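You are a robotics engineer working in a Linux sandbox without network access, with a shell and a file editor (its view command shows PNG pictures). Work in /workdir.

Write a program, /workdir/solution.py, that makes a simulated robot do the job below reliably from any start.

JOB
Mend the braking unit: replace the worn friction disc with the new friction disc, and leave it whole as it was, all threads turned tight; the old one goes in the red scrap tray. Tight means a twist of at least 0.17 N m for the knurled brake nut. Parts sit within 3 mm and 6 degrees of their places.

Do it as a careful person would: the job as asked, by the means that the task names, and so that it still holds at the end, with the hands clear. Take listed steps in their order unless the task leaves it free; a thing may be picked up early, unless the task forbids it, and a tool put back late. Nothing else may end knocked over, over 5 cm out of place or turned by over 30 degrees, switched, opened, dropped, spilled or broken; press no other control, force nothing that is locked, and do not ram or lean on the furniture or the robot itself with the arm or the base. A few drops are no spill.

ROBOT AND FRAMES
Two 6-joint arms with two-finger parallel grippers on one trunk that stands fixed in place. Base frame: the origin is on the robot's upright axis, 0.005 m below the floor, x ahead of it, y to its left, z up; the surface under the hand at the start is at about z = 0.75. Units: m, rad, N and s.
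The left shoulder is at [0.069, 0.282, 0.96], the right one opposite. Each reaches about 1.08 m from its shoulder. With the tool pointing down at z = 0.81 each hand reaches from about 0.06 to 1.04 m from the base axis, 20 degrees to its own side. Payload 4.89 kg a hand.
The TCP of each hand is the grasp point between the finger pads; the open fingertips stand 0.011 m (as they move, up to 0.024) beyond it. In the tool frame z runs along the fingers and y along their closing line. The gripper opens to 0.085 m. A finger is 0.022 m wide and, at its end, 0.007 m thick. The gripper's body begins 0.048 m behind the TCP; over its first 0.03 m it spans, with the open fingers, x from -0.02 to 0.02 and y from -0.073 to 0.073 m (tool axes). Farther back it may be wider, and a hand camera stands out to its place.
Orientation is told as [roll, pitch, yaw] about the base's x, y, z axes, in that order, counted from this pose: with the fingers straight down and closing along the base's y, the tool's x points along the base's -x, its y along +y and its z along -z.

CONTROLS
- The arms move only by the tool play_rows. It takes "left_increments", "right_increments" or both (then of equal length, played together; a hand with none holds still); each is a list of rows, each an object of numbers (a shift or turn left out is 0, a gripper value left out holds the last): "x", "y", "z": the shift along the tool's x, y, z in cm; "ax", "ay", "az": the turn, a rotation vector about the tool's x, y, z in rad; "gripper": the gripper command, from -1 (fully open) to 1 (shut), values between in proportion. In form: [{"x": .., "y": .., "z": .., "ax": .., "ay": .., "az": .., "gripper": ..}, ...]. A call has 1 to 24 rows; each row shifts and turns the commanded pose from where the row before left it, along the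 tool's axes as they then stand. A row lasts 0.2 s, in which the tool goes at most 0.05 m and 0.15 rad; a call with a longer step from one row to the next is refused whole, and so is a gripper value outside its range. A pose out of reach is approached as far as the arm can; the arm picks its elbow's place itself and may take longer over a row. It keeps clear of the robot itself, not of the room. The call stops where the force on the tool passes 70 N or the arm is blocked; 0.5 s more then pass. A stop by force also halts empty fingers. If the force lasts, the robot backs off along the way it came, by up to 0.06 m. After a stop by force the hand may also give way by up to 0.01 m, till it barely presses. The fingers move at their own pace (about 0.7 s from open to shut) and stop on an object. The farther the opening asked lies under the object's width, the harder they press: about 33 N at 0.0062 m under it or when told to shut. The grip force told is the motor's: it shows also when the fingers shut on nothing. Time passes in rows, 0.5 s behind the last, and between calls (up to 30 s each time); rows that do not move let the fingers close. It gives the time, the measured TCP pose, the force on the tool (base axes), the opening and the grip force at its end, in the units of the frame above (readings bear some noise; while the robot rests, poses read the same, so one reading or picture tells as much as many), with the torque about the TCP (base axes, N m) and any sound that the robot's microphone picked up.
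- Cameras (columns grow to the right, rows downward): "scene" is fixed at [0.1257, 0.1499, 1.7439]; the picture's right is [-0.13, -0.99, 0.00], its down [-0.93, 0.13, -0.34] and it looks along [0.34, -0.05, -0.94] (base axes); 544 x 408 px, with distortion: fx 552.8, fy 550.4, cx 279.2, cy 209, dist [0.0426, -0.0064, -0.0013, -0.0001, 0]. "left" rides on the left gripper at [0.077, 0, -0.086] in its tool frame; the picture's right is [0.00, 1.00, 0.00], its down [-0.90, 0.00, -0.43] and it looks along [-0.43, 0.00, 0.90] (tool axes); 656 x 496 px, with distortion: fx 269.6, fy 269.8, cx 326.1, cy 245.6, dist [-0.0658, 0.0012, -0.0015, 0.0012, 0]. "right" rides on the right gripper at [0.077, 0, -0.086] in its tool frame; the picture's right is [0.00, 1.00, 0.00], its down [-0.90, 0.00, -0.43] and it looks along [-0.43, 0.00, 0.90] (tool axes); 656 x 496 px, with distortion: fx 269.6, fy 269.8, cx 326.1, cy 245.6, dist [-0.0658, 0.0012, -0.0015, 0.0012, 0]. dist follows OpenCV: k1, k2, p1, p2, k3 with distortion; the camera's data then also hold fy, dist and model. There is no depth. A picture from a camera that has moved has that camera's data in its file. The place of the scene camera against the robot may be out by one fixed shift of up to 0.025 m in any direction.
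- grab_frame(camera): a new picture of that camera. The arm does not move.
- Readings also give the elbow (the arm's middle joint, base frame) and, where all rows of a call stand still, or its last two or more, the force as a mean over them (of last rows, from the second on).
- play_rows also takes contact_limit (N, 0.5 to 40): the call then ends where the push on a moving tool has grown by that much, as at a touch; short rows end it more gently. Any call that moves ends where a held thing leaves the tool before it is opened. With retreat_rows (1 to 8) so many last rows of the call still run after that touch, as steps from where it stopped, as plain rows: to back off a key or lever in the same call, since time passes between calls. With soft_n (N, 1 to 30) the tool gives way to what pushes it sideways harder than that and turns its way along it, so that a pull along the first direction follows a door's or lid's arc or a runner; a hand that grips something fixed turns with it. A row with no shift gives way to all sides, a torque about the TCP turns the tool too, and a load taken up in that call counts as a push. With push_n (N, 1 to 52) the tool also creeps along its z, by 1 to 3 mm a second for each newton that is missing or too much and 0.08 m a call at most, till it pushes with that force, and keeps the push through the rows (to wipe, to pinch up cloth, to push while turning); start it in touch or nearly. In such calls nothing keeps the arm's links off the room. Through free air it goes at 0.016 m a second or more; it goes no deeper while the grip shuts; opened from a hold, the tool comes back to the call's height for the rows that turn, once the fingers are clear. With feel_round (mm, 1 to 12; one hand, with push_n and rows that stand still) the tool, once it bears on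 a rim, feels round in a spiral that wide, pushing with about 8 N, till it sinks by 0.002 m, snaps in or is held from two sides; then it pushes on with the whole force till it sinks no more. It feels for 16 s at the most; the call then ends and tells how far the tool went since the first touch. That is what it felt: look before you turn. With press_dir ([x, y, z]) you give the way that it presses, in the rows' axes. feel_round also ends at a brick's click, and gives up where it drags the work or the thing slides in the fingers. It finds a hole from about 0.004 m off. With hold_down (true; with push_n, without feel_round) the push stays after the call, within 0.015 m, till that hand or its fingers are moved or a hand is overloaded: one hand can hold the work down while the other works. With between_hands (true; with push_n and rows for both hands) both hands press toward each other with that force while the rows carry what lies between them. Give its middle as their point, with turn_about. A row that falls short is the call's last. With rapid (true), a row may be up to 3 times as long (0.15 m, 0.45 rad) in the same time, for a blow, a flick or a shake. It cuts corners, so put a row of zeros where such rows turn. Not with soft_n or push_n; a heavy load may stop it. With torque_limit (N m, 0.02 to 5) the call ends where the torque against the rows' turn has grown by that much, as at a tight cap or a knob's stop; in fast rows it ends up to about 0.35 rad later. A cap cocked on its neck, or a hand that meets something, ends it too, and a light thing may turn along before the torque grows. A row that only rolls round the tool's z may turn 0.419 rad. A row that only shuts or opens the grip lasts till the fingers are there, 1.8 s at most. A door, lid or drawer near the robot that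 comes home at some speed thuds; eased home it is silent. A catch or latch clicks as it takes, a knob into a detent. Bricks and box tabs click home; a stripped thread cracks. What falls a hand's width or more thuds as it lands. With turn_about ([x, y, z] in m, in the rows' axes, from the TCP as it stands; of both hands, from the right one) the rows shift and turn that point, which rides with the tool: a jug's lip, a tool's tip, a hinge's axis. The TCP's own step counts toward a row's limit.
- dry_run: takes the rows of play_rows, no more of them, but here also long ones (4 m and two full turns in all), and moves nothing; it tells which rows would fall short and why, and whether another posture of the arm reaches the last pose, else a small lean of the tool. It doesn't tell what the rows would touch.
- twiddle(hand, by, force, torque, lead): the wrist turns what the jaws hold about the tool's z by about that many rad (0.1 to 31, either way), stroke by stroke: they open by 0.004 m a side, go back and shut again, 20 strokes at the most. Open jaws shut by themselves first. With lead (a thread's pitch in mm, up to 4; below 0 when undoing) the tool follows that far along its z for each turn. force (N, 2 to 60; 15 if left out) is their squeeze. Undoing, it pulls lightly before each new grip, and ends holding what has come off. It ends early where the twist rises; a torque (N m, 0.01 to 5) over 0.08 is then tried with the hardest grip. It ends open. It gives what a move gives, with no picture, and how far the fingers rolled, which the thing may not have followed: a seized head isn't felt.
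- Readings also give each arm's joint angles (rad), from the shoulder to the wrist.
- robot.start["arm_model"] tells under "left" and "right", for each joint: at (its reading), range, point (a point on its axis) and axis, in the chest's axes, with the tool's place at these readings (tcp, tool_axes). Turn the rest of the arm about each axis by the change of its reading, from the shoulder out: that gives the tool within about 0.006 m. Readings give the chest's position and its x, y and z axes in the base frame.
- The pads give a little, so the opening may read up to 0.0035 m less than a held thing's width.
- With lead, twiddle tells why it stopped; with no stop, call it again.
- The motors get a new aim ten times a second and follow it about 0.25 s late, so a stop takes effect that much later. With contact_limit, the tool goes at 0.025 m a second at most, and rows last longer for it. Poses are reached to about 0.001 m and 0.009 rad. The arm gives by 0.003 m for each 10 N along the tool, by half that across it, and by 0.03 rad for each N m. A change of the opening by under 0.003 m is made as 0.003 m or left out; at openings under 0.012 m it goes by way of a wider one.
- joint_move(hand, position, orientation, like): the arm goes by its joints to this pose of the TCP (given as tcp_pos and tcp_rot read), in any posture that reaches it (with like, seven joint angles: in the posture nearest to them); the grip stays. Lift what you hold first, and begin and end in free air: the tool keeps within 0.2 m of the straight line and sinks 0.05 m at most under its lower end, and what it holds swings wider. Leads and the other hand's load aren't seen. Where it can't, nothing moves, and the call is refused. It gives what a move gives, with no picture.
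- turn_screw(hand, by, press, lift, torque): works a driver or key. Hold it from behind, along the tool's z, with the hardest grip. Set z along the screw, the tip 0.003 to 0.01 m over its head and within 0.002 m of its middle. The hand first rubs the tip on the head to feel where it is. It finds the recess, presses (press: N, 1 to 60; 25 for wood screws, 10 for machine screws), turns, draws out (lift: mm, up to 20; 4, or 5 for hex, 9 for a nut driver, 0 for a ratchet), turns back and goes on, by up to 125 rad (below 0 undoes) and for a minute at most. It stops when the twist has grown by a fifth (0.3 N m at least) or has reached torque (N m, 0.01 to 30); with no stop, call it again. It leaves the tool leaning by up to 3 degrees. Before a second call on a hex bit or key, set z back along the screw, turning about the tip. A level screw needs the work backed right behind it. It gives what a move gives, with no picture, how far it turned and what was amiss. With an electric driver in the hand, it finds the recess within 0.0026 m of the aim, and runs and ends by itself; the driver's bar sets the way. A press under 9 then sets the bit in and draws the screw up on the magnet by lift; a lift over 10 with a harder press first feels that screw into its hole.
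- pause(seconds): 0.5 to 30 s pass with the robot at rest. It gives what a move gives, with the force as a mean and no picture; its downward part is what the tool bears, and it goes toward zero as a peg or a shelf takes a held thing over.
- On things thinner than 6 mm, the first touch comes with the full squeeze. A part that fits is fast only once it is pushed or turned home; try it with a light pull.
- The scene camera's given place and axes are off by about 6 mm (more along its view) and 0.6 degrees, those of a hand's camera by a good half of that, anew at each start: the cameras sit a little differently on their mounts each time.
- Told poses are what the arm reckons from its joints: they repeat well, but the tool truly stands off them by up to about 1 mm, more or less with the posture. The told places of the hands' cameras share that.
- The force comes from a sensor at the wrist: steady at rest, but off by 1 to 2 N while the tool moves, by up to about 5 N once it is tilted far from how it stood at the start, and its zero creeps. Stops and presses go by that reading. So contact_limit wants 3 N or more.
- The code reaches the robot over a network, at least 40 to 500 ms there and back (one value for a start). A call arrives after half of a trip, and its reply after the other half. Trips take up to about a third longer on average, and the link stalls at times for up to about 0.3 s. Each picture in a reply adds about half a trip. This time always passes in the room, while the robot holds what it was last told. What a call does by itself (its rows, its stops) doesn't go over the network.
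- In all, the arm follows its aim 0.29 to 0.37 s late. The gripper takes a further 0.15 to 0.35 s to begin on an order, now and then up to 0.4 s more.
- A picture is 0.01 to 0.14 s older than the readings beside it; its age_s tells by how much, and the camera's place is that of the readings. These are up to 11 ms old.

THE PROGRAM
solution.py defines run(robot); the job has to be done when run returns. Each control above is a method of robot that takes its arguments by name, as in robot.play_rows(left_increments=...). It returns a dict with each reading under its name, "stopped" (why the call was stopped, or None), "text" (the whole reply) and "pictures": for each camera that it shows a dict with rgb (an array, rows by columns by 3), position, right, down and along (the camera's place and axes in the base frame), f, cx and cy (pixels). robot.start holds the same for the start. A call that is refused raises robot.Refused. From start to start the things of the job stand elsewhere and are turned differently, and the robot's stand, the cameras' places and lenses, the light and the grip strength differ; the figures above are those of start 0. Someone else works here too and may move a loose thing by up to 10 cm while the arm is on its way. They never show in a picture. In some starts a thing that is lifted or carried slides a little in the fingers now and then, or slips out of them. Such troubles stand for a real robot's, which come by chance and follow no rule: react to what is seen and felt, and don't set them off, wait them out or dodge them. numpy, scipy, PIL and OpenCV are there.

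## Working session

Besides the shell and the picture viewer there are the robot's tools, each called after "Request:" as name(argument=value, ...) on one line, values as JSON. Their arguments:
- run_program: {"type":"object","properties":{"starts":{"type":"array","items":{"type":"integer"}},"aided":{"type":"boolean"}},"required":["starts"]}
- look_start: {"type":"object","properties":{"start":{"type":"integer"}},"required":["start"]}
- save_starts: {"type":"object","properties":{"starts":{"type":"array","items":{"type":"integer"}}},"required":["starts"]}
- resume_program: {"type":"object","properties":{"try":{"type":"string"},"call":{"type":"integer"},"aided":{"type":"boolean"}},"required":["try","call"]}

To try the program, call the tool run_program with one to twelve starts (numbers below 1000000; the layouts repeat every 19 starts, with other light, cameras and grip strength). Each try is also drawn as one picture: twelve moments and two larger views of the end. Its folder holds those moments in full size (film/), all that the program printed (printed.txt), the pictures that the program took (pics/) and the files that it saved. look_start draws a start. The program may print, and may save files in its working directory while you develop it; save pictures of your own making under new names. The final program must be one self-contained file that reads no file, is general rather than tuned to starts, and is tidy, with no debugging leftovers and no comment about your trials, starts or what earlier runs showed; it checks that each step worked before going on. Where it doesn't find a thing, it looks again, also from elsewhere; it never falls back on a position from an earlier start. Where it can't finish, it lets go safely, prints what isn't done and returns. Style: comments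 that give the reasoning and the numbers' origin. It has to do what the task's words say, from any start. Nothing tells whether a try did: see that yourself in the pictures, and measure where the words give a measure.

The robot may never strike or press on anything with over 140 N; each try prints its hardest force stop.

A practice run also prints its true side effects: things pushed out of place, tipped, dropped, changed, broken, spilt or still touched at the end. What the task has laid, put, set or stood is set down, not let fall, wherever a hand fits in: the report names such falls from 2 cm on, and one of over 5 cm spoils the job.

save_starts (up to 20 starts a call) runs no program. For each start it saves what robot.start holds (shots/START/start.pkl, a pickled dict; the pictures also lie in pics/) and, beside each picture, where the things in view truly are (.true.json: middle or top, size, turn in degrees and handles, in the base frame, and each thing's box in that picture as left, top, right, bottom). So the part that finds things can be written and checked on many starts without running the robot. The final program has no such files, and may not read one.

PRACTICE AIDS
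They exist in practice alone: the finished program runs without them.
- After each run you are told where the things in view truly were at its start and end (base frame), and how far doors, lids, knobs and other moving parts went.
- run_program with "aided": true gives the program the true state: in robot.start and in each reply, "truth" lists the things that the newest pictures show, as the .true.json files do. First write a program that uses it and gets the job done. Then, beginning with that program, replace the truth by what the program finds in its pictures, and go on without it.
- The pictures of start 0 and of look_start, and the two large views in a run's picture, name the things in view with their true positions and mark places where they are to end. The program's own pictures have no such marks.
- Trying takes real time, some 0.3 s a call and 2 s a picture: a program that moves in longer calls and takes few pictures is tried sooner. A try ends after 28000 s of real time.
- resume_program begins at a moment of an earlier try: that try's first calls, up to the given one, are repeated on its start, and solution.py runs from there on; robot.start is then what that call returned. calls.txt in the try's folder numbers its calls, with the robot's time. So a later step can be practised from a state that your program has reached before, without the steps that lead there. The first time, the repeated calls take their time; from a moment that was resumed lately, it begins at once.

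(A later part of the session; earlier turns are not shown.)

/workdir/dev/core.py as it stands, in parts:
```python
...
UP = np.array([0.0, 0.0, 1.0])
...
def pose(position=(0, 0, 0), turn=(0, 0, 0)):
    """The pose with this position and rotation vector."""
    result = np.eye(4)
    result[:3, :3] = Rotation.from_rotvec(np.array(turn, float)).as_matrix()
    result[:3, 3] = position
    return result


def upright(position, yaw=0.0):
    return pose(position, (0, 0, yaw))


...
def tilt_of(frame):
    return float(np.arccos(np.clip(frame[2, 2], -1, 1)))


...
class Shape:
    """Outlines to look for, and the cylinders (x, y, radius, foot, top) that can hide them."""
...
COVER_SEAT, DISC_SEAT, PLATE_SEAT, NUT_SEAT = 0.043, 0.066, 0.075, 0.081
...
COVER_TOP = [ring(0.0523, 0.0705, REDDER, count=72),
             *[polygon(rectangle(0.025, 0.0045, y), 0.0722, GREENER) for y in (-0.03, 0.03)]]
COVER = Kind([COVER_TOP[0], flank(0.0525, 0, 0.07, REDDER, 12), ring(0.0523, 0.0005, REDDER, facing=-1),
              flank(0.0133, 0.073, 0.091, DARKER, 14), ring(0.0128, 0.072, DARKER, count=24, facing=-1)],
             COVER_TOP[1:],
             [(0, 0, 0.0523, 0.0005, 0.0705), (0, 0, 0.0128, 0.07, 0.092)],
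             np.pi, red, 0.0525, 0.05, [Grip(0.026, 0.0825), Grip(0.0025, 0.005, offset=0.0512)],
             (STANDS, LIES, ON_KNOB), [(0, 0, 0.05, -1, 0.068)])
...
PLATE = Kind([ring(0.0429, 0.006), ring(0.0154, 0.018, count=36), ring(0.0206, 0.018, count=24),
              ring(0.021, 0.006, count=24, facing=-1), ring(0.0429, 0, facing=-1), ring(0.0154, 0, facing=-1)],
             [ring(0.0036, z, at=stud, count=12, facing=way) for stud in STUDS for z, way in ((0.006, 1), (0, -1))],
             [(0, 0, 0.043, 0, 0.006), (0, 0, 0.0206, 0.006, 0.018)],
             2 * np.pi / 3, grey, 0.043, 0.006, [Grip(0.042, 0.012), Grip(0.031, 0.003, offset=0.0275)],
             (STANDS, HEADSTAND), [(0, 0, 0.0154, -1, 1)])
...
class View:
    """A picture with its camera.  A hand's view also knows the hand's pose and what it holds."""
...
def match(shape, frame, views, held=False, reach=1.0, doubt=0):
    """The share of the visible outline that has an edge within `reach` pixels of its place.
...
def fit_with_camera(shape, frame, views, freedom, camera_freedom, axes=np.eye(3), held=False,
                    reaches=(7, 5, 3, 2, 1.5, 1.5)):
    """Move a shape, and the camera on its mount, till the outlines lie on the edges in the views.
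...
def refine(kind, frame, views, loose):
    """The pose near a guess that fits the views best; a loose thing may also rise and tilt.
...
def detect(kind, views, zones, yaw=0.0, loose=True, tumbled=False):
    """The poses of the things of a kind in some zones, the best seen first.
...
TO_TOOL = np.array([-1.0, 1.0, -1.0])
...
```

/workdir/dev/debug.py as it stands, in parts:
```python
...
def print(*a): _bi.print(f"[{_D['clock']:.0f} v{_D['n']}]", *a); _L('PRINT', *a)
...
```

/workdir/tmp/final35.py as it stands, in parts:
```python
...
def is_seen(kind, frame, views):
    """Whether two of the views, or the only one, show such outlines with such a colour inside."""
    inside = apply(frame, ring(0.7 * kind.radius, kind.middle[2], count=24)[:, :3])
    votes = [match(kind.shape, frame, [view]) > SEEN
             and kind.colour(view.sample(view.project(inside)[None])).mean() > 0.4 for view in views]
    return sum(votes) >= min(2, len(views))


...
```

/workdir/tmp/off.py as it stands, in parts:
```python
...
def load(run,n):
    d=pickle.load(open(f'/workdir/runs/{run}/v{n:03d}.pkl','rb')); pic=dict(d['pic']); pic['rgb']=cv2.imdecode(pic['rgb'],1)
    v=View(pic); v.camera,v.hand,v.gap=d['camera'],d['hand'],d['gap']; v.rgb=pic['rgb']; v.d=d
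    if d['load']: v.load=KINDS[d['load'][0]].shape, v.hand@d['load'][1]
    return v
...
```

```bash
cd /workdir && cat dev/p3_arm.py dev/debug.py dev/drops.py dev/res169.py
```

```text
# ---------------------------------------------------------------------------------------- the arm
# A hand's frame is its TCP with the orientation as the robot tells it: with the fingers down its
# z points up, the jaws close along its y, and the camera sits on its -x side.

TO_TOOL = np.array([-1.0, 1.0, -1.0])
FINGER_HALF_WIDTH = 0.011
HOUSING_RADIUS = 0.065  # of the wrist, where it joins the forearm
FULL_GAP = 0.085
SHUT = 0.006            # nothing but the cover's wall is held by less
WRIST_SWING = 2.8       # the last joint's stops are at 3.05 rad
MOST_LEAN = 0.92        # leaning farther toward the shoulder, the wrist's housing nears the table

# Where the left arm would meet the robot itself, as dry_run tells it, with some room to spare.
NEAREST = 0.16          # the forearm's end, out from the shoulder's axis
RIGHTMOST = -1.05       # the arm's heading, short of the right upper arm
SHOULDER = np.array([0.145, -0.31])     # of the right arm, once that is drawn back
TRUNK = [(0, 0, 0.02, -1, -0.135, (0.15, 0.56)), (*SHOULDER, 0.1, -1, 1)]   # in the chest's frame

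Posture = namedtuple("Posture", "heading radius stretch wrist housing")


def fingertip(gap):
    """How far the tips stand beyond the TCP: 11 mm open, 24 mm shut, swinging on 57 mm links."""
    return 0.024 - 0.057 + np.sqrt(0.057 ** 2 - (gap / 2 - 0.0055) ** 2)


def thickness(above_tip):
    """A finger is 7 mm thick at its end; from 12 mm above that its linkage spreads outward."""
    return 0.007 + 0.8 * np.maximum(above_tip - 0.012, 0)


@cache
def hand_balls(gap):
    """Balls (x, y, z, radius) that stand for the fingers' edges, the knuckles, palm and camera."""
    finger = np.array([(x * FINGER_HALF_WIDTH, gap / 2 + y, above - fingertip(gap), 0)
                       for above in np.arange(0, 0.037, 0.004) for y in (0, thickness(above))
                       for x in np.linspace(-1, 1, 7)] + [(0, 0.052, 0.055, 0.024)])
    return np.vstack([finger, finger * (1, -1, 1, 1), (0, 0, 0.11, 0.058), (-0.08, 0, 0.095, 0.032)])


def lowest_point(hand, gap):
    balls = hand_balls(gap)
    return np.min(apply(hand, balls[:, :3])[:, 2] - balls[:, 3])


class Mishap(Exception):
    """A step went wrong in a way that a fresh look and another go may put right."""


class FallsShort(Mishap):
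    """The arm has stopped short of a pose, at a joint's end or to keep clear of the robot itself."""


class Arm:
    """One arm: straight moves to poses, the jaws and the hand's camera."""

    def __init__(self, robot, side):
        self.robot, self.side = robot, side
        self.load = self.grip = None    # the part that the jaws carry, and its pose in the hand
        self.read(robot.start)
        self.aim = self.hand            # rows count from the commanded pose, so that is kept track of
        self.told_mount = relative(self.hand, View(robot.start["pictures"][side]).camera)
        self.correction = np.eye(4)

        model = robot.start["arm_model"][side]
        point, across = np.array(model["point"]), np.array(model["axis"][1])
        self.chest = pose(robot.start["chest position"])
        self.base = apply(self.chest, point[0])
        self.side_offset = (point[0] - point[6]) @ across
        self.wrist_link = abs((point[6] - point[5]) @ np.array(model["axis"][5]))
        self.hand_length = (point[5] - model["tcp"]) @ self.hand[:3, 2]
        links = np.cross(point[[3, 4]] - point[[1, 3]], across)
        self.span = np.linalg.norm(links, axis=1).sum() - 0.005     # keeps the elbow a little bent

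    def read(self, reply):
        def reading(name):
            return reply[f"{self.side}_{name}"]
        self.hand = pose(reading("tcp_pos"), Rotation.from_euler("xyz", reading("tcp_rot")).as_rotvec())
        self.gap, self.wrist = reading("finger_gap"), reading("joint angles")[-1]
        self.push, self.twist, self.text = reading("ft_force")[2], reading("torque")[2], reply["text"]
        if self.load:
            self.load.frame = self.hand @ self.grip

    def posture(self, hand):
        """For a pose of the hand: the arm's heading, how far the forearm ends from the shoulder's axis
        and from the shoulder, the last joint's angle, and points along the wrist's housing."""
        wrist = apply(hand, (0, 0, self.hand_length)) - self.base
        heading = np.arctan2(wrist[1], wrist[0]) + np.arcsin(
            np.clip(self.side_offset / np.hypot(*wrist[:2]), -1, 1))
        across = np.array([-np.sin(heading), np.cos(heading), 0])
        outward = np.cross(across, hand[:3, 2])
        outward /= np.linalg.norm(outward) + 1e-12
        fifth = wrist - self.wrist_link * outward
        fourth = fifth + self.side_offset * across
        return Posture(heading, fourth[0] * across[1] - fourth[1] * across[0], np.linalg.norm(fourth),
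                       np.arctan2(-outward @ hand[:3, 1], outward @ hand[:3, 0]),
                       self.base + np.linspace(fifth, fourth + 0.05 * across, 4))

    def reaches(self, hand):
        """Whether the arm can take a pose.  It leans far only toward its shoulder, over known table."""
        heading, radius, stretch, wrist, _ = self.posture(hand)
        ahead, aside, up = relative(upright((0, 0, 0), heading), hand)[:3, 2]
        return (heading > RIGHTMOST and radius > NEAREST and stretch < self.span and abs(wrist) < 3.0
                and up > np.cos(MOST_LEAN) and max(ahead, abs(aside)) < 0.38)

    def facing(self, position, wrist=0.0):
        """The hand at a position, fingers down, with the last joint at this angle."""
        return upright(position, self.posture(upright(position)).heading + wrist)

    def within_reach(self, hand):
        """The pose itself, or a near one at its height that the arm reaches."""
        for _ in range(6):
            heading, radius, stretch, *_ = self.posture(hand)
            lack = max(NEAREST - radius, 0) - max(stretch - self.span, 0)
            hand = pose((lack * np.cos(heading), lack * np.sin(heading), 0)) @ hand
        return upright(self.base, max(RIGHTMOST - heading, 0)) @ pose(-self.base) @ hand

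    def row_to(self, target):
        """The row that takes the aim to a pose, rounded as the robot does so as not to drift."""
        step = relative(self.aim, target)
        shift, turn = np.round(step[:3, 3], 4), np.round(turn_of(step), 3)
        self.aim = self.aim @ pose(shift, turn)
        values = np.r_[shift * TO_TOOL * 100, turn * TO_TOOL]
        return dict(zip(("x", "y", "z", "ax", "ay", "az"), values.tolist()))

    def lose_load(self):
        part, self.load = self.load, None
        part.lost = True
        raise Mishap(f"{part.name} has slipped out of the fingers")

    def play(self, rows, **options):
        """Play rows; True if they ended early at the touch or the twist that was asked for."""
        for first in range(0, len(rows), 24):
            reply = self.robot.play_rows(**{f"{self.side}_increments": rows[first:first + 24]}, **options)
            before = self.gap
            self.read(reply)
            short, stopped = "out of reach" in self.text, reply["stopped"]
            if short or stopped:
                self.aim = self.hand
            if self.load and (self.gap < SHUT < before or "left the tool" in self.text):
                self.lose_load()
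            if short:
                raise FallsShort("the arm falls short of its aim")
            if stopped:
                if "asked" not in stopped:
                    raise Mishap(stopped)
                return True
        return False

    def move(self, target, step=0.04, settle=False):
        """Go straight to a pose, easing in and out, turning the way the last joint allows."""
        start = self.aim
        before, after = self.posture(start), self.posture(target)
        swing = after.wrist - self.wrist + wrap(after.heading - before.heading)
        swing += wrap(yaw_of(target) - yaw_of(start) - swing)
        tilt, new_tilt = (-tipping(frame, 0) for frame in (start, target))
        shift = target[:3, 3] - start[:3, 3]
        need = max(np.linalg.norm(shift) / step, np.linalg.norm([swing, *(new_tilt - tilt)]) / 0.12)
        paces = np.ones(1) if need < 0.3 else np.r_[0.35, np.ones(int(need + 0.3)), 0.35]
        rows = [self.row_to(pose(start[:3, 3] + s * shift, tilt + s * (new_tilt - tilt))
                            @ upright((0, 0, 0), yaw_of(start) + s * swing))
                for s in np.cumsum(paces) / paces.sum()]
        self.play(rows + [{"x": 0.0}] * (2 if settle else 0))
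        # At rest in free air the hand is where it is told to be, give or take the joints' friction.
        error = relative(self.aim, self.hand)
        if settle and (np.linalg.norm(error[:3, 3]) > 0.0007 or np.linalg.norm(turn_of(error)) > 0.006):
            self.aim = self.hand

    def feel(self, shift, force, fine=0.003):
        """Shift the hand till it meets a force; True if it did.  The last stretch goes slowly."""
        start, length = self.aim, np.linalg.norm(shift)
        way, coarse = shift / length, max(length - fine, 0)
        marks = np.r_[np.linspace(0, coarse, int(np.ceil(coarse / 0.008)) + 1)[1:],
                      np.linspace(coarse, length, int(np.ceil((length - coarse) / 0.0015)) + 1)[1:]]
        touched = self.play([self.row_to(pose(way * s) @ start) for s in marks], contact_limit=force)
        if touched:
            self.aim = pose(way * ((self.hand[:3, 3] - start[:3, 3]) @ way)) @ start
        return touched

    def roll_rows(self, angle, rise=0.0, step=0.4):
        """Rows that turn the hand about its own axis; counter-clockwise from above is positive."""
        start, count = self.aim, max(1, int(np.ceil(abs(angle) / step - 0.03)))
        return [self.row_to(start @ upright((0, 0, rise * s), angle * s))
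                for s in np.arange(1, count + 1) / count]

    @staticmethod
    def jaw_rows(gap):
        return [{"gripper": float(np.clip(1 - 2 * gap / FULL_GAP, -1, 1))}]

    def jaws(self, gap):
        self.load = None
        if abs(self.gap - gap) > 0.003:
            self.play(self.jaw_rows(gap))

    def look(self):
        view = View(self.robot.grab_frame(camera=self.side)["pictures"][self.side])
        view.hand, view.gap = view.camera @ np.linalg.inv(self.told_mount), self.gap
        view.camera = view.camera @ self.correction
        if self.load:
            view.load = self.load.kind.shape, view.hand @ self.grip
        return view



# ======== development wrapper (not part of the final program)
import pickle as _pk, time as _tm, functools as _ft, builtins as _bi, traceback as _tb
np.set_printoptions(precision=4, suppress=True, linewidth=200)
_D = dict(n=0, truth=[], clock=0, t0=_tm.time(), job=None, hook=None, last=None)
_log = open('log.txt', 'w')
def _L(*a): _bi.print(f"[{_D['clock']:.0f}]", *a, file=_log, flush=True)
def print(*a): _bi.print(f"[{_D['clock']:.0f} v{_D['n']}]", *a); _L('PRINT', *a)
def _f(fr): return None if fr is None else f"{fr[:3,3]} y{np.degrees(yaw_of(fr)):.1f} t{np.degrees(tilt_of(fr)):.1f}"
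_NAMES = {id(COVER): 'red brake cover', id(NUT): 'knurled brake nut', id(PLATE): 'pressure plate', id(NEW_DISC): 'new friction disc', id(WORN_DISC): 'worn friction disc', id(TRAY): 'red scrap tray'}
def _err(kind, fr):
    if fr is None: return ''
    name = _NAMES.get(id(kind), 'braking unit'); h = 0.09 if name == 'braking unit' else 0.025 if kind is TRAY else kind.height
    c = apply(fr, (0, 0, h / 2)); ts = [t for t in _D['truth'] or [] if t['name'] == name and 'centre' in t]
    if not ts: return ''
    t = min(ts, key=lambda t: np.linalg.norm(c - t['centre'])); per = np.pi if kind is None else kind.period or 1e-6
    return f"ERR {np.round((c - t['centre']) * 1000, 1)} yaw {np.degrees(wrap(yaw_of(fr) - np.radians(t['yaw']), per)):.1f} truetilt {t['tilt']}"
class _Rob:
    def __init__(s, r): s.r = r; s.start = r.start; s.Refused = r.Refused
    def grab_frame(s, camera):
        d = s.r.grab_frame(camera=camera); _D['truth'] = d.get('truth'); _D['pic'] = d['pictures'][camera]; return d
    def __getattr__(s, n):
        def raw(**k):
            d = getattr(s.r, n)(**k); _D['clock'] = d['clock']; _D['last'] = d
            ex = [l[:150] for l in d['text'].split('\n') if not l.startswith(('left_', 'right_', 'chest', 'clock', 'left joints', 'right joints'))]
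            _L('   .', n, {a: (len(b) if isinstance(b, list) else b) for a, b in k.items()}, d['left_tcp_pos'], d['left_tcp_rot'], 'F', d['left_ft_force'], 'Tz', d['left_torque'][2], 'gap', d['left_finger_gap'], d['left_grasp_force'], 'q6', d['left_joint angles'][-1], ex or '')
            j = _D['job']
            if j and j.arm.load and d.get('truth'):
                h = pose(d['left_tcp_pos'], Rotation.from_euler('xyz', d['left_tcp_rot']).as_rotvec()); old = _D['truth']; _D['truth'] = d['truth']
                _L('   . held', _err(j.arm.load.kind, h @ j.arm.grip)); _D['truth'] = old
            return d
        return (lambda **k: _D['hook'](raw, k)) if _D['hook'] else raw
def _wrap(cls, name, after):
    f = getattr(cls, name)
    def g(self, *a, **k):
        r = f(self, *a, **k); after(self, r, *a); return r
    setattr(cls, name, g)
def _look(arm, v):
    _D['n'] += 1; _D['view'] = v; j = _D['job']; pic = dict(_D['pic']); pic['rgb'] = cv2.imencode('.png', np.asarray(pic['rgb'], np.uint8))[1]
    _pk.dump(dict(pic=pic, camera=v.camera, hand=v.hand, gap=v.gap, load=arm.load and (_NAMES[id(arm.load.kind)], arm.grip), truth=_D['truth'], clock=_D['clock'], unit=j.unit, leaflet=j.leaflet, table=j.table,
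                  fitted=[p.name for p in j.fitted], frames={p.name: p.frame for p in j.parts}), open(f"v{_D['n']:03d}.pkl", 'wb'))
    _L(f"  view v{_D['n']:03d}", [x.name for x in _tb.extract_stack() if x.name not in ('g', 'look', '_look', 'look_from', 'hover', 'look_at_unit', 'nut_rise', '<genexpr>', '<listcomp>')][-2:])
def _q(kind, fr, views, **k): return [round(match(kind.shape, fr, [v], **k), 2) for v in views]
_wrap(Arm, 'look', _look)
_wrap(Job, 'calibrate', lambda j, r: _L('calibrated', j.arm.correction[:3, 3], turn_of(j.arm.correction), 'table', round(j.table, 4), _err(COVER, j.cover.frame)))
_wrap(Job, 'find_leaflet', lambda j, r: _L('leaflet', _f(j.leaflet), [(np.round(relative(upright(np.array(t['centre']) - 0.1325 * UP, np.radians(t['yaw'])), j.leaflet)[:3, 3] - (-0.022, -0.051, 0.077), 3)) for t in _D['truth'] or [] if t['name'] == 'brake leaflet' and j.leaflet is not None]))
_wrap(Job, 'past_leaflet', lambda j, r, a, b, h: r > h and _L('DETOUR', round(r - h, 3), a[:3, 3], b[:3, 3], j.arm.load and j.arm.load.name))
_wrap(Job, 'inspect', lambda j, r, p, g: _L('inspect', p.name, r, *((_f(p.frame), _q(p.kind, p.frame, j.close_views), _err(p.kind, p.frame)) if r else ())))
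_wrap(Job, 'search', lambda j, r, p, vs, *a: _L('search', p.name, [(_f(x), _q(p.kind, x, vs), _err(p.kind, x)) for x in r]))
_wrap(Job, 'sight_unit', lambda j, r, v: _L('unit', r, _f(j.unit), 'q', _q(j.unit_kind(), j.unit, [v]), _err(None, j.unit)))
_wrap(Job, 'check_grip', lambda j, r, v: _L('grip', j.arm.load.name, 'slid', r, _f(j.arm.grip), 'q', _q(j.arm.load.kind, v.hand @ j.arm.grip, [v], held=True), _err(j.arm.load.kind, v.hand @ j.arm.grip)))
_wrap(Job, 'plan_grasp', lambda j, r, p, *a: _L('grasp', p.name, _f(r[0]), r[1], 'hand', _f(p.frame @ r[0]), 'room', round(j.clearance(p.frame @ r[0], r[1] + OPENING, p), 4)))
_wrap(Job, 'placing', lambda j, r, s: _L('placing', j.arm.load.name, len(s), 'hand', _f(r), 'part', _f(r @ j.arm.grip)))
_wrap(Job, 'nut_rise', lambda j, r, n: _L('rise', n.name, r and round(r * 1000, 2), _q(NUT, raised(j.seat(n), r or 0), [_D['view']], reach=2.0)))
_wrap(Job, 'is_seated', lambda j, r, p, v: _L('seated', p.name, r, _q(p.kind, j.seat(p), [v], reach=1.5), _err(p.kind, j.seat(p))))
_wrap(Job, 'attempt', lambda j, r, t, *a: _L('=== done' if r else '=== FAILED', t, 'real', round(_tm.time() - _D['t0'])))
def run(robot):
    j = _D['job'] = Job(_Rob(robot)); j.run()

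# ======== practice harness: lets go of parts on the way, to exercise the recovery
_H = dict(rng=None, key=None, left=None, done=set())
_P = {'the cover': 0.0, 'the pressure plate': 0.5, 'the worn disc': 0.6, 'the new disc': 0.6, 'nut': 0.25}
_NEAR = {('the cover', True): 2, ('the pressure plate', True): 1, ('the pressure plate', False): 1, ('the worn disc', False): 1, ('the new disc', True): 1}
_RANGE = {'the cover': (0.02, 0.11), 'the pressure plate': (0.02, 0.1), 'the worn disc': (0.01, 0.09), 'the new disc': (0.01, 0.09)}
def _true(kind):
    return [(np.round(t['centre'], 3).tolist(), t['tilt']) for t in _D['last'].get('truth') or [] if t['name'] == _NAMES[id(kind)] and 'centre' in t]
def _hook(raw, k):
    j = _D['job']; part = j and j.arm.load; rows = k.get('left_increments')
    if _H['rng'] is None and j: _H['rng'] = np.random.default_rng(int(np.asarray(j.robot.start['pictures']['scene']['rgb']).sum()) + _SEED)
    if not part or not rows or len(k) > 1: return raw(**k)
    key = part.name, j.worn.handled and part is not j.worn
    _H.setdefault('n', {})
    if _H['n'].get(key, 0) < _NEAR.get(key, 0) and tilt_of(j.arm.grip) < 0.3 and j.holds_squarely():
        h = j.arm.hand.copy(); want = _H['rng'].uniform(*_RANGE[part.name]); d0 = flat_distance(h, j.unit)
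        for i, r in enumerate(rows):
            h = h @ pose(np.array([r.get(a, 0) for a in 'xyz']) / 100 * TO_TOOL, np.array([r.get(a, 0) for a in ('ax', 'ay', 'az')]) * TO_TOOL)
            if (flat_distance(h, j.unit) - want) * (d0 - want) < 0:
                _H['n'][key] = _H['n'].get(key, 0) + 1
                return _drop(raw, j, key, rows, i)
    if key in _NEAR: return raw(**k)
    if key not in _H['done']:
        _H['done'].add(key); _H['key'] = key
        _H['left'] = _H['rng'].uniform(0, 0.32) if _H['rng'].random() < _P.get(part.name, _P['nut']) else None
    if _H['left'] is None or _H['key'] != key: return raw(**k)
    for i, r in enumerate(rows):
        _H['left'] -= np.linalg.norm([r.get(a, 0) for a in 'xyz']) / 100
        if _H['left'] < 0: break
    else: return raw(**k)
    _H['left'] = None
    return _drop(raw, j, key, rows, i)
def _drop(raw, j, key, rows, i):
    i = max(i - 1, 0)
    rows = [dict(r) for r in rows[:i + 4]]; rows[i].update(Arm.jaw_rows(j.arm.gap + 0.008)[0])
    raw(left_increments=rows); d = dict(raw(left_increments=Arm.jaw_rows(0) + [{'x': 0.0}] * 2))
    print('HARNESS drop', key, 'hand from unit', np.round(np.array(d['left_tcp_pos']) - j.unit[:3, 3], 3))
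    d['stopped'] = 'the held thing left the tool'; d['text'] += '\nthe held thing left the tool'
    return d
_SEED = 0
_D['hook'] = _hook


def run(robot):
    for c in ('left','right'): robot.start['pictures'][c]=robot.grab_frame(camera=c)['pictures'][c]
    j=_D['job']=Job(_Rob(robot))
    j.table=0.748778245818901; j.unit=np.array([[0.2563456831280012, 0.9665851699367409, 0.0, 0.37388735792923794], [-0.966585169936741, 0.2563456831280012, 0.0, 0.05537884988513903], [0.0, 0.0, 1.0, 0.748778245818901], [0.0, 0.0, 0.0, 1.0]]); j.arm.correction=np.array([[0.9999864053917884, 0.003954104047486448, 0.0033991311819045688, -0.0021528288951241244], [-0.003949998301565356, 0.9999914621294795, -0.0012137469109811075, 0.002225765982357438], [-0.0034039014421359884, 0.0012003038481720142, 0.9999934863416086, -0.002778000211785796], [0.0, 0.0, 0.0, 1.0]]); j.leaflet=np.array([[-0.1114831542341401, 0.5535502485744294, -0.8253203188006425, 0.6475371660818392], [-0.9937663238015296, -0.06209863049303172, 0.09258646644560414, 0.18390456444597542], [0.0, 0.8304973704919704, 0.5570225467662172, 0.8253541626103917], [0.0, 0.0, 0.0, 1.0]])
    j.fitted={j.new,j.plate,j.nuts[0],j.nuts[1]}
    for p in j.fitted: p.frame=j.seat(p)
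    for p,xy in ((j.cover,(0.51,0.21)),(j.nuts[2],(0.33,-0.23)),(j.tray,(0.534,-0.205)),(j.worn,(0.534,-0.205))): p.frame=upright((*xy,j.table),yaw_of(j.unit)); p.handled=True
    j.tray.frame=upright((0.534,-0.205,j.table),np.radians(-93)); j.nuts[2].lost=True
    st=j.steps()[-4:]; j.steps=lambda: st
    j.run()
```

```bash
cd /workdir && python3 - <<'E'
import cv2,numpy as np
R='runs/036_start3005/pics/'
ns=[269,277,285,293,355,357,359,361,367,388,390,392,397,418,420,428]
t=[]
for n in ns:
    im=cv2.imread(f'{R}{n}_left.png'); im=cv2.resize(im,(400,302),interpolation=cv2.INTER_AREA); cv2.putText(im,str(n),(2,18),0,.7,(0,255,255),2); t.append(im)
cv2.imwrite('tmp/m.png',np.vstack([np.hstack(t[i:i+4]) for i in range(0,16,4)]))
E
```

```text
(no output)
```

View /workdir/tmp/m.png

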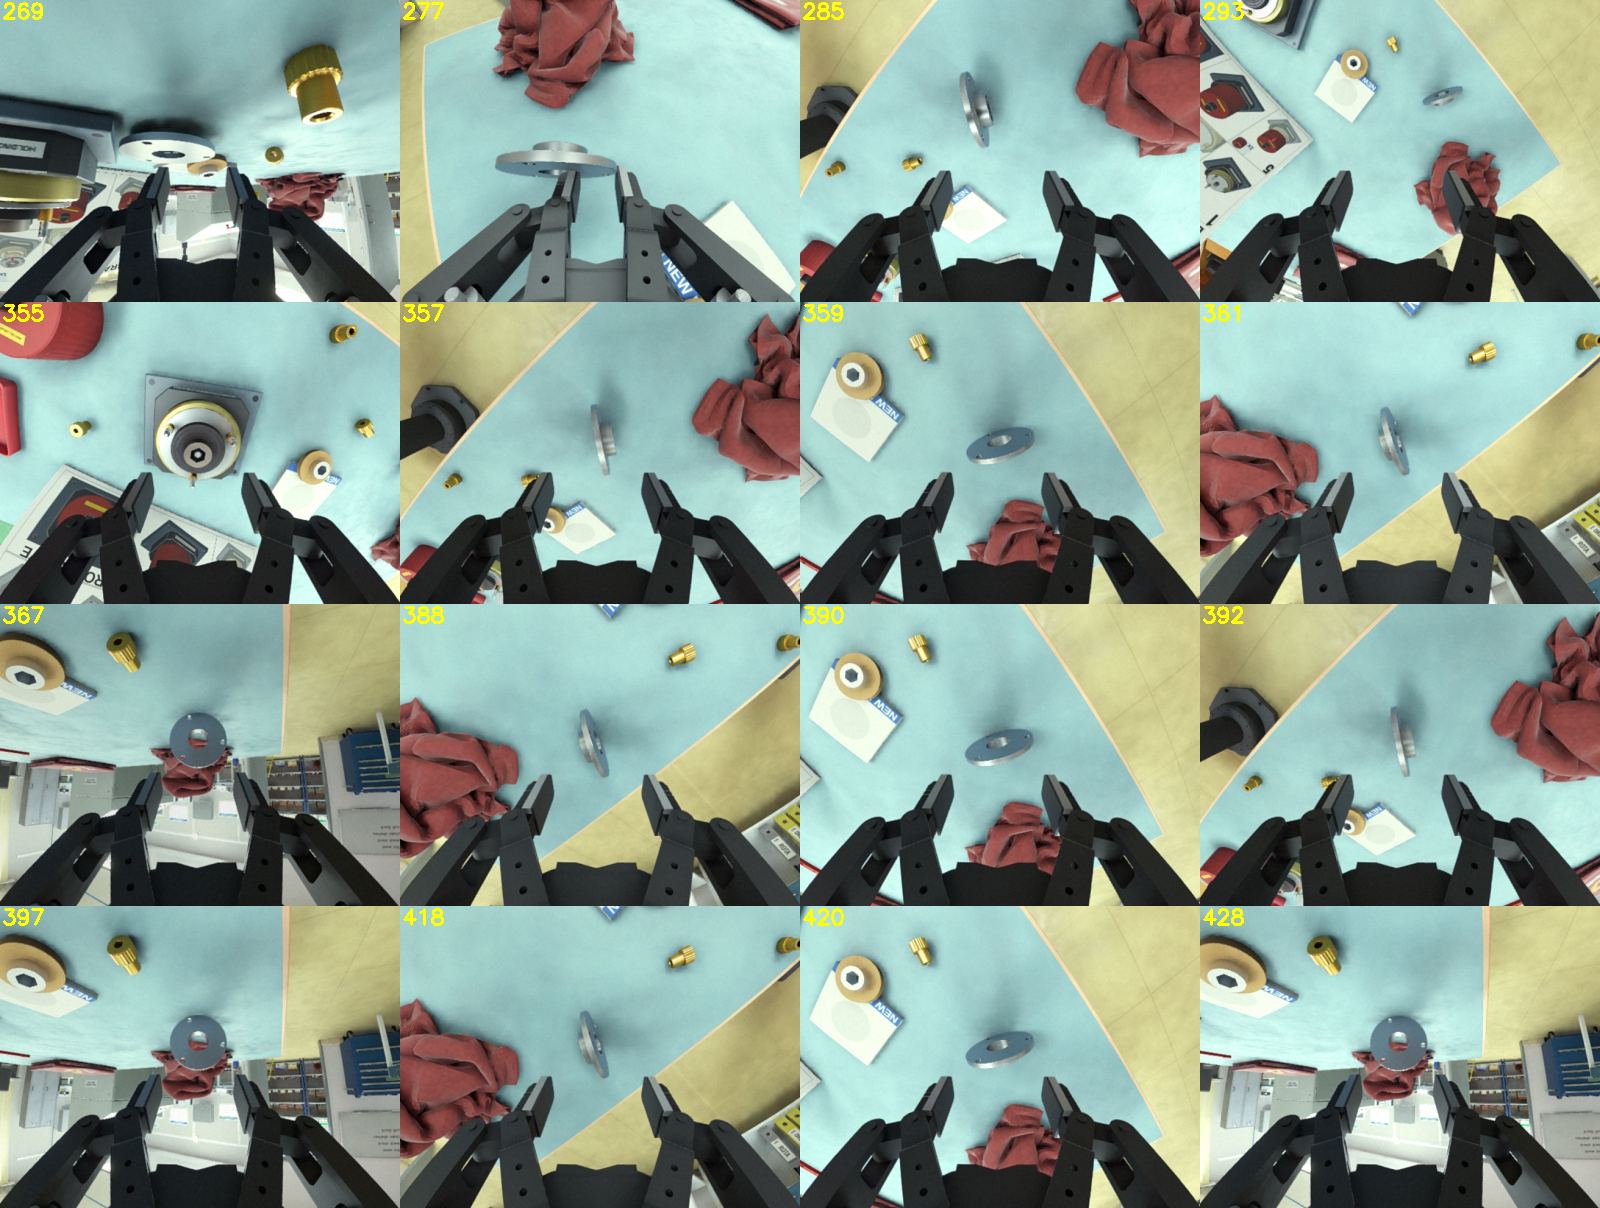

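```bash
cd /workdir && cat runs/036_start3005/pics/357_left.json; echo; cat > tmp/r3005.py <<'E'
import sys,json,cv2,numpy as np,pickle
sys.path.insert(0,'/workdir/dev')
from core import *
np.set_printoptions(precision=4,suppress=True,linewidth=200)
R='/workdir/runs/036_start3005/pics/'
M=np.eye(4); M[:3,3]=np.array([0.077,0,-0.086])*TO_TOOL
r,d,a=[np.array(x)*TO_TOOL for x in ([0,1,0],[-0.9018,0,-0.4321],[-0.4321,0,0.9018])]
M[:3,:3]=Rotation.from_matrix(np.c_[r,d,a]).as_matrix()
def V(n,gap=0.07,corr=np.eye(4)):
    p=json.load(open(f'{R}{n:03d}_left.json')); p['rgb']=cv2.imread(f'{R}{n:03d}_left.png')[:,:,::-1]
    v=View(p); v.hand=v.camera@np.linalg.inv(M); v.gap=gap; v.camera=v.camera@corr; return v
def calib():
    top=Shape(COVER_TOP,COVER.shape.solids)
    vs=[V(n,0.085) for n in (9,13,16,19,22)]
    f0=upright((0.732,0.141,0.748+COVER_SEAT),np.radians(-111))
    fr,nudge=fit_with_camera(top,f0,vs,[0.02,0.02,0,0,0,0.2],[0.004]*3+[0.006]*3,reaches=(16,16,12,8,5,3,2,1.5,1.5))
    return fr,nudge,[match(top,fr,[V(n,0.085,nudge)]) for n in (9,13,16,19,22)]
def F(fr): return f"{fr[:3,3]} axis {fr[:3,2]} t{np.degrees(tilt_of(fr)):.1f}"
if __name__=='__main__':
    fr,C,q=calib(); print(F(fr),q)
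    for ns in ((285,287,289),(357,359,361),(388,390,392),(418,420,422)):
        vs=[V(n,0.07,C) for n in ns]
        found=detect(PLATE,vs,[((0.863,0.513,0.748),0.2,(0,))],0,tumbled=True)
        print(ns)
        for f in found:
            print('  ',F(f),[round(match(PLATE.shape,f,[v]),2) for v in vs],round(match(PLATE.shape,f,vs,doubt=30),3))
            for h in (PLATE.height,0.006):
                g=refine(PLATE,f@pose(h*UP,(np.pi,0,0)),vs,True)
                print('   flip',h,F(g),[round(match(PLATE.shape,g,[v]),2) for v in vs],round(match(PLATE.shape,g,vs,doubt=30),3))
E
python3 tmp/r3005.py
```

```text
{"position": [0.8311, 0.5791, 0.9779], "right": [0.9388, 0.3442, -0.0078], "down": [0.3141, -0.8471, 0.4286], "along": [0.141, -0.4048, -0.9035], "f": 269.6, "cx": 326.1, "cy": 245.6, "fy": 269.8, "dist": [-0.0658, 0.0012, -0.0015, 0.0012, 0], "model": "radial", "age_s": 0.021}
[0.732  0.1413 0.791 ] axis [0. 0. 1.] t0.0 [0.8787878787878788, 0.9166666666666666, 0.9846153846153847, 0.9772727272727273, 0.9772727272727273]
(285, 287, 289)
(357, 359, 361)
(388, 390, 392)
(418, 420, 422)
```

```bash
cd /workdir && python3 - <<'E'
import cv2,numpy as np
R='runs/036_start3005/pics/'
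ns=[149,185,190,218,225,229,242,244,248,250,253,255,259,261,263,269]
t=[]
for n in ns:
    im=cv2.imread(f'{R}{n}_left.png'); im=cv2.resize(im,(400,302),interpolation=cv2.INTER_AREA); cv2.putText(im,str(n),(2,18),0,.7,(0,255,255),2); t.append(im)
cv2.imwrite('tmp/m.png',np.vstack([np.hstack(t[i:i+4]) for i in range(0,16,4)]))
E
```

```text
(no output)
```

View /workdir/tmp/m.png

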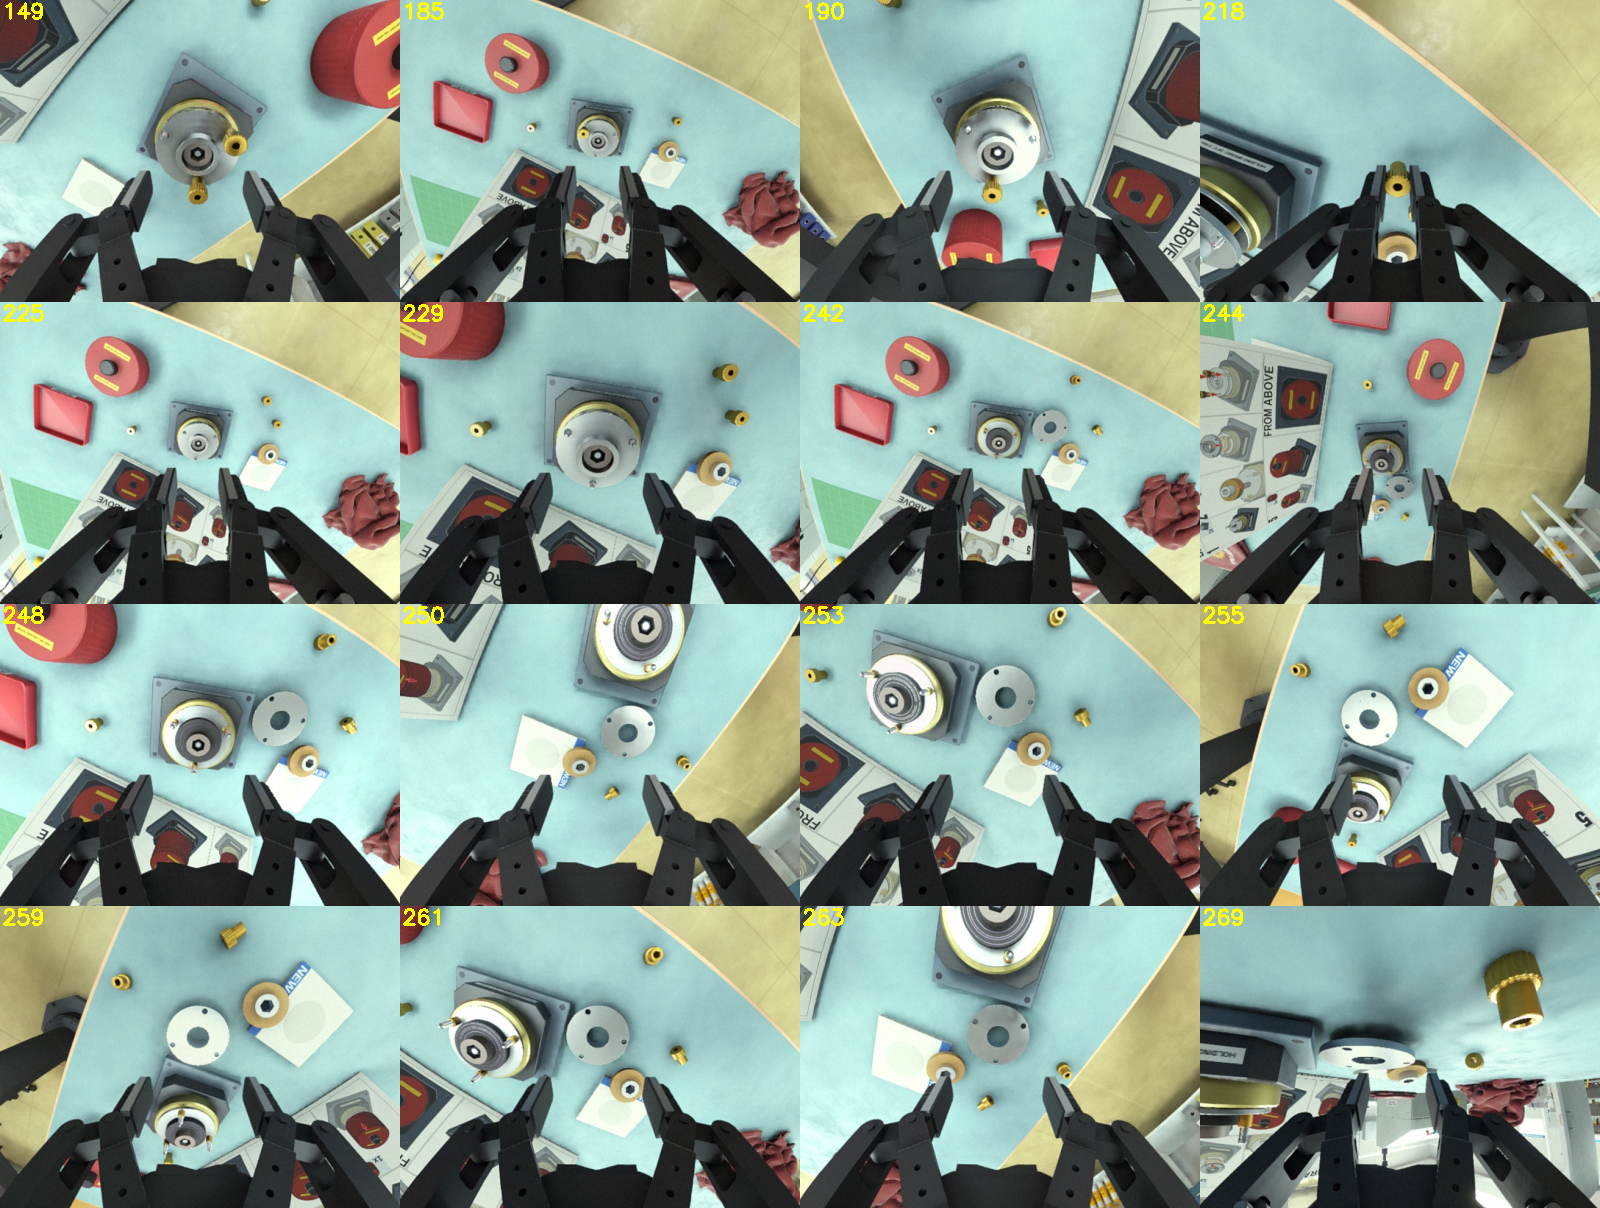

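```bash
cd /workdir && nproc && ls -t tmp/*.py | head -30 && ls runs | sed 's/_start.*//' | uniq -c | tr '\n' ' ' && grep -h "inspect the pressure plate\|inspect the worn disc" runs/*/log.txt | grep -o "inspect the [a-z]* [a-z]* [A-Za-z]*\|truetilt.*" | paste - - 2>/dev/null | grep True | awk '{print $3, int($NF/15+0.5)*15}' | sort | uniq -c
```

```text
2
tmp/r3005.py
tmp/chk2.py
tmp/final35.py
tmp/t57.py
tmp/t56.py
tmp/t55.py
tmp/t52.py
tmp/t54.py
tmp/ed5.py
tmp/t53.py
tmp/t51.py
tmp/final28.py
tmp/t40b.py
tmp/e.py
tmp/t50.py
tmp/t49.py
tmp/t48.py
tmp/t47.py
tmp/t44.py
tmp/t46.py
tmp/t45.py
tmp/t43.py
tmp/t42.py
tmp/t41.py
tmp/t40.py
tmp/t37.py
tmp/t36.py
tmp/ed4.py
tmp/hist2.py
tmp/chk.py
      1 002       1 003       1 004       1 005       1 006       1 007       1 008       1 009       3 011      12 012       7 013      12 014      12 015      12 016      12 017      12 018      12 019      12 020       1 021       1 022      12 023      12 024      12 025      12 026      12 027      12 028       1 029       1 030       1 031       1 033      12 034      12 035      12 036     146 inspect 0
     84 pressure 0
     11 pressure 15
      8 pressure 180
      4 pressure 30
      4 pressure 45
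     85 worn 0
      6 worn 15
      1 worn 180
```

```bash
cd /workdir && cat > tmp/r3005b.py <<'E'
from r3005 import *
fr,C,q=calib()
# both faces, started from about the true place
for ns in ((285,287,289),(357,359,361),(388,390,392),(418,420,422),(629,631,633)):
    vs=[V(n,0.07,C) for n in ns]; res=[]
    for xy in ((0.863,0.513),(0.85,0.53),(0.83,0.54),(0.87,0.5)):
      for way in np.radians(np.arange(0,360,20)):
        g=pose((*xy,0.791),(np.pi/2*np.cos(way),np.pi/2*np.sin(way),0))@upright(-PLATE.middle)
        g=refine(PLATE,g,vs,True); res.append((match(PLATE.shape,g,vs,doubt=30),g))
    res.sort(key=lambda x:-x[0]); print(ns)
    b=res[0][1]
    for m,g in [res[0],next(r for r in res if r[1][:3,2]@b[:3,2]<0)]:
        print('  ',round(m,3),F(g),[round(match(PLATE.shape,g,[v]),2) for v in vs],is_seen(PLATE,g,vs))
E
cd tmp && time python3 r3005b.py
```

```text
(285, 287, 289)
   0.542 [0.8559 0.5084 0.7922] axis [ 0.8476  0.5306 -0.0014] t90.1 [0.81, 1.0, 0.81] True
   0.261 [0.8586 0.5288 0.7924] axis [-0.9048 -0.4257 -0.0003] t90.0 [0.41, 0.28, 0.52] False
(357, 359, 361)
   0.58 [0.8559 0.5082 0.792 ] axis [0.8463 0.5326 0.0017] t89.9 [0.89, 0.98, 0.88] True
   0.262 [0.8717 0.5163 0.7807] axis [-0.8841 -0.4641 -0.0541] t93.1 [0.39, 0.2, 0.48] False
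(388, 390, 392)
   0.553 [0.8559 0.5081 0.7915] axis [0.8473 0.5311 0.0017] t89.9 [0.74, 0.96, 0.89] True
   0.239 [0.8782 0.5025 0.7822] axis [-0.8422 -0.5351 -0.0668] t93.8 [0.3, 0.25, 0.6] False
(418, 420, 422)
   0.588 [0.8559 0.5082 0.791 ] axis [0.8464 0.5325 0.0013] t89.9 [0.88, 0.96, 0.94] True
   0.261 [0.8716 0.5167 0.7811] axis [-0.8752 -0.4782 -0.073 ] t94.2 [0.47, 0.15, 0.53] False
(629, 631, 633)
   0.547 [0.856  0.5082 0.7916] axis [0.8465 0.5324 0.0019] t89.9 [0.81, 0.92, 0.88] True
   0.253 [0.8779 0.5029 0.7834] axis [-0.8405 -0.5378 -0.0655] t93.8 [0.27, 0.31, 0.63] False
real	0m45.085s
user	0m45.233s
sys	0m0.040s
```

```bash
cd /workdir/tmp && cat > r3005c.py <<'E'
from r3005 import *
fr,C,q=calib()
for n in (277,285,287,289,293,295,298,300,302,307,309,311,313,317,319,321,324,326,330,332,336,344,346,350,352,355,357,359,361,367,388,397,418,428):
    v=V(n,0.07,C); print(n,F(v.hand))
E
python3 r3005c.py; sed -n 283,330p ../runs/036_start3005/calls.txt | tr '\n' ';'; cd ..; python3 - <<'E'
import cv2,numpy as np
R='runs/036_start3005/pics/'
ns=[317,319,321,336,367,428]
t=[]
for n in ns:
    im=cv2.imread(f'{R}{n}_left.png'); im=cv2.resize(im,(520,393),interpolation=cv2.INTER_AREA); cv2.putText(im,str(n),(2,18),0,.7,(0,255,255),2); t.append(im)
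cv2.imwrite('tmp/m.png',np.vstack([np.hstack(t[i:i+3]) for i in range(0,6,3)]))
E
```

```text
277 [0.8865 0.4472 0.8275] axis [-0.6818 -0.3735  0.6291] t51.0
285 [0.8929 0.4842 0.894 ] axis [-0.0002 -0.0085  1.    ] t0.5
287 [0.8939 0.4859 0.8933] axis [0.0058 0.0056 1.    ] t0.5
289 [0.8925 0.4856 0.8936] axis [0.0001 0.0012 1.    ] t0.1
293 [0.903  0.4244 1.068 ] axis [-0.0011 -0.0012  1.    ] t0.1
295 [0.8748 0.5404 1.0672] axis [0.0061 0.0033 1.    ] t0.4
298 [0.7793 0.2396 0.8939] axis [-0.002   0.0031  1.    ] t0.2
300 [0.7808 0.239  0.8939] axis [0.0026 0.0035 1.    ] t0.2
302 [0.7808 0.2375 0.8938] axis [-0.0002 -0.0006  1.    ] t0.0
307 [0.9009 0.4249 1.0678] axis [-0.004  0.002  1.   ] t0.3
309 [0.873  0.5413 1.068 ] axis [0.0068 0.0013 1.    ] t0.4
311 [0.8303 0.3497 1.0678] axis [ 0.0011 -0.0014  1.    ] t0.1
313 [0.8096 0.469  1.0675] axis [ 0.0008 -0.0003  1.    ] t0.0
317 [0.8567 0.5075 0.8927] axis [ 0.0035 -0.0014  1.    ] t0.2
319 [0.8577 0.5096 0.8936] axis [0.0018 0.0018 1.    ] t0.1
321 [0.8557 0.5086 0.8941] axis [-0.001   0.0019  1.    ] t0.1
324 [0.6738 0.1546 1.0673] axis [ 0.0007 -0.0042  1.    ] t0.2
326 [0.6523 0.0563 1.0676] axis [ 0.0015 -0.0007  1.    ] t0.1
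330 [0.6951 0.2512 1.0671] axis [0.0036 0.0019 1.    ] t0.2
332 [0.4592 0.199  1.0667] axis [0.0007 0.0007 1.    ] t0.1
336 [0.7523 0.4441 0.8714] axis [-0.6718 -0.4209  0.6095] t52.4
344 [0.6744 0.1534 1.068 ] axis [-0.0037  0.0006  1.    ] t0.2
346 [0.6532 0.0565 1.0673] axis [ 0.0036 -0.0025  1.    ] t0.3
350 [0.6938 0.2508 1.0671] axis [0.005 0.002 1.   ] t0.3
352 [0.4592 0.1995 1.0673] axis [-0.0023 -0.0037  1.    ] t0.2
355 [0.7336 0.1416 0.8936] axis [-0.0023 -0.0038  1.    ] t0.3
357 [0.8569 0.5069 0.8916] axis [ 0.0086 -0.001   1.    ] t0.5
359 [0.8566 0.5081 0.8935] axis [0.0018 0.002  1.    ] t0.2
361 [0.8554 0.5097 0.8933] axis [-0.0003  0.0025  1.    ] t0.1
367 [0.7521 0.4438 0.8713] axis [-0.672  -0.4263  0.6055] t52.7
388 [0.8546 0.5093 0.8934] axis [-0.0033  0.002   1.    ] t0.2
397 [0.7516 0.4437 0.8712] axis [-0.6707 -0.4229  0.6094] t52.5
418 [0.8543 0.5093 0.895 ] axis [-0.0056  0.0003  1.    ] t0.3
428 [0.7525 0.4442 0.8709] axis [-0.6708 -0.4168  0.6135] t52.2
283 848.3 s play_rows;284 851.6 s play_rows;285 854.2 s play_rows;286 854.6 s grab_frame;287 861.1 s play_rows;288 863.0 s play_rows;289 865.0 s play_rows;290 866.6 s play_rows;291 872.5 s play_rows;292 874.5 s play_rows;293 878.3 s play_rows;294 878.6 s grab_frame;295 882.9 s play_rows;296 883.2 s grab_frame;297 889.2 s play_rows;298 890.6 s play_rows;299 891.0 s grab_frame;300 895.2 s play_rows;301 895.6 s grab_frame;302 898.4 s play_rows;303 901.1 s play_rows;304 901.5 s grab_frame;305 905.1 s play_rows;306 905.4 s grab_frame;307 909.8 s play_rows;308 910.2 s grab_frame;309 914.5 s play_rows;310 914.9 s grab_frame;311 930.1 s play_rows;312 931.6 s play_rows;313 935.5 s play_rows;314 937.5 s play_rows;315 937.9 s grab_frame;316 944.3 s play_rows;317 946.3 s play_rows;318 948.3 s play_rows;319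 949.8 s play_rows;320 955.8 s play_rows;321 957.8 s play_rows;322 961.5 s play_rows;323 961.9 s grab_frame;324 966.3 s play_rows;325 966.7 s grab_frame;326 972.7 s play_rows;327 974.1 s play_rows;328 974.4 s grab_frame;329 978.7 s play_rows;330 979.0 s grab_frame;
```

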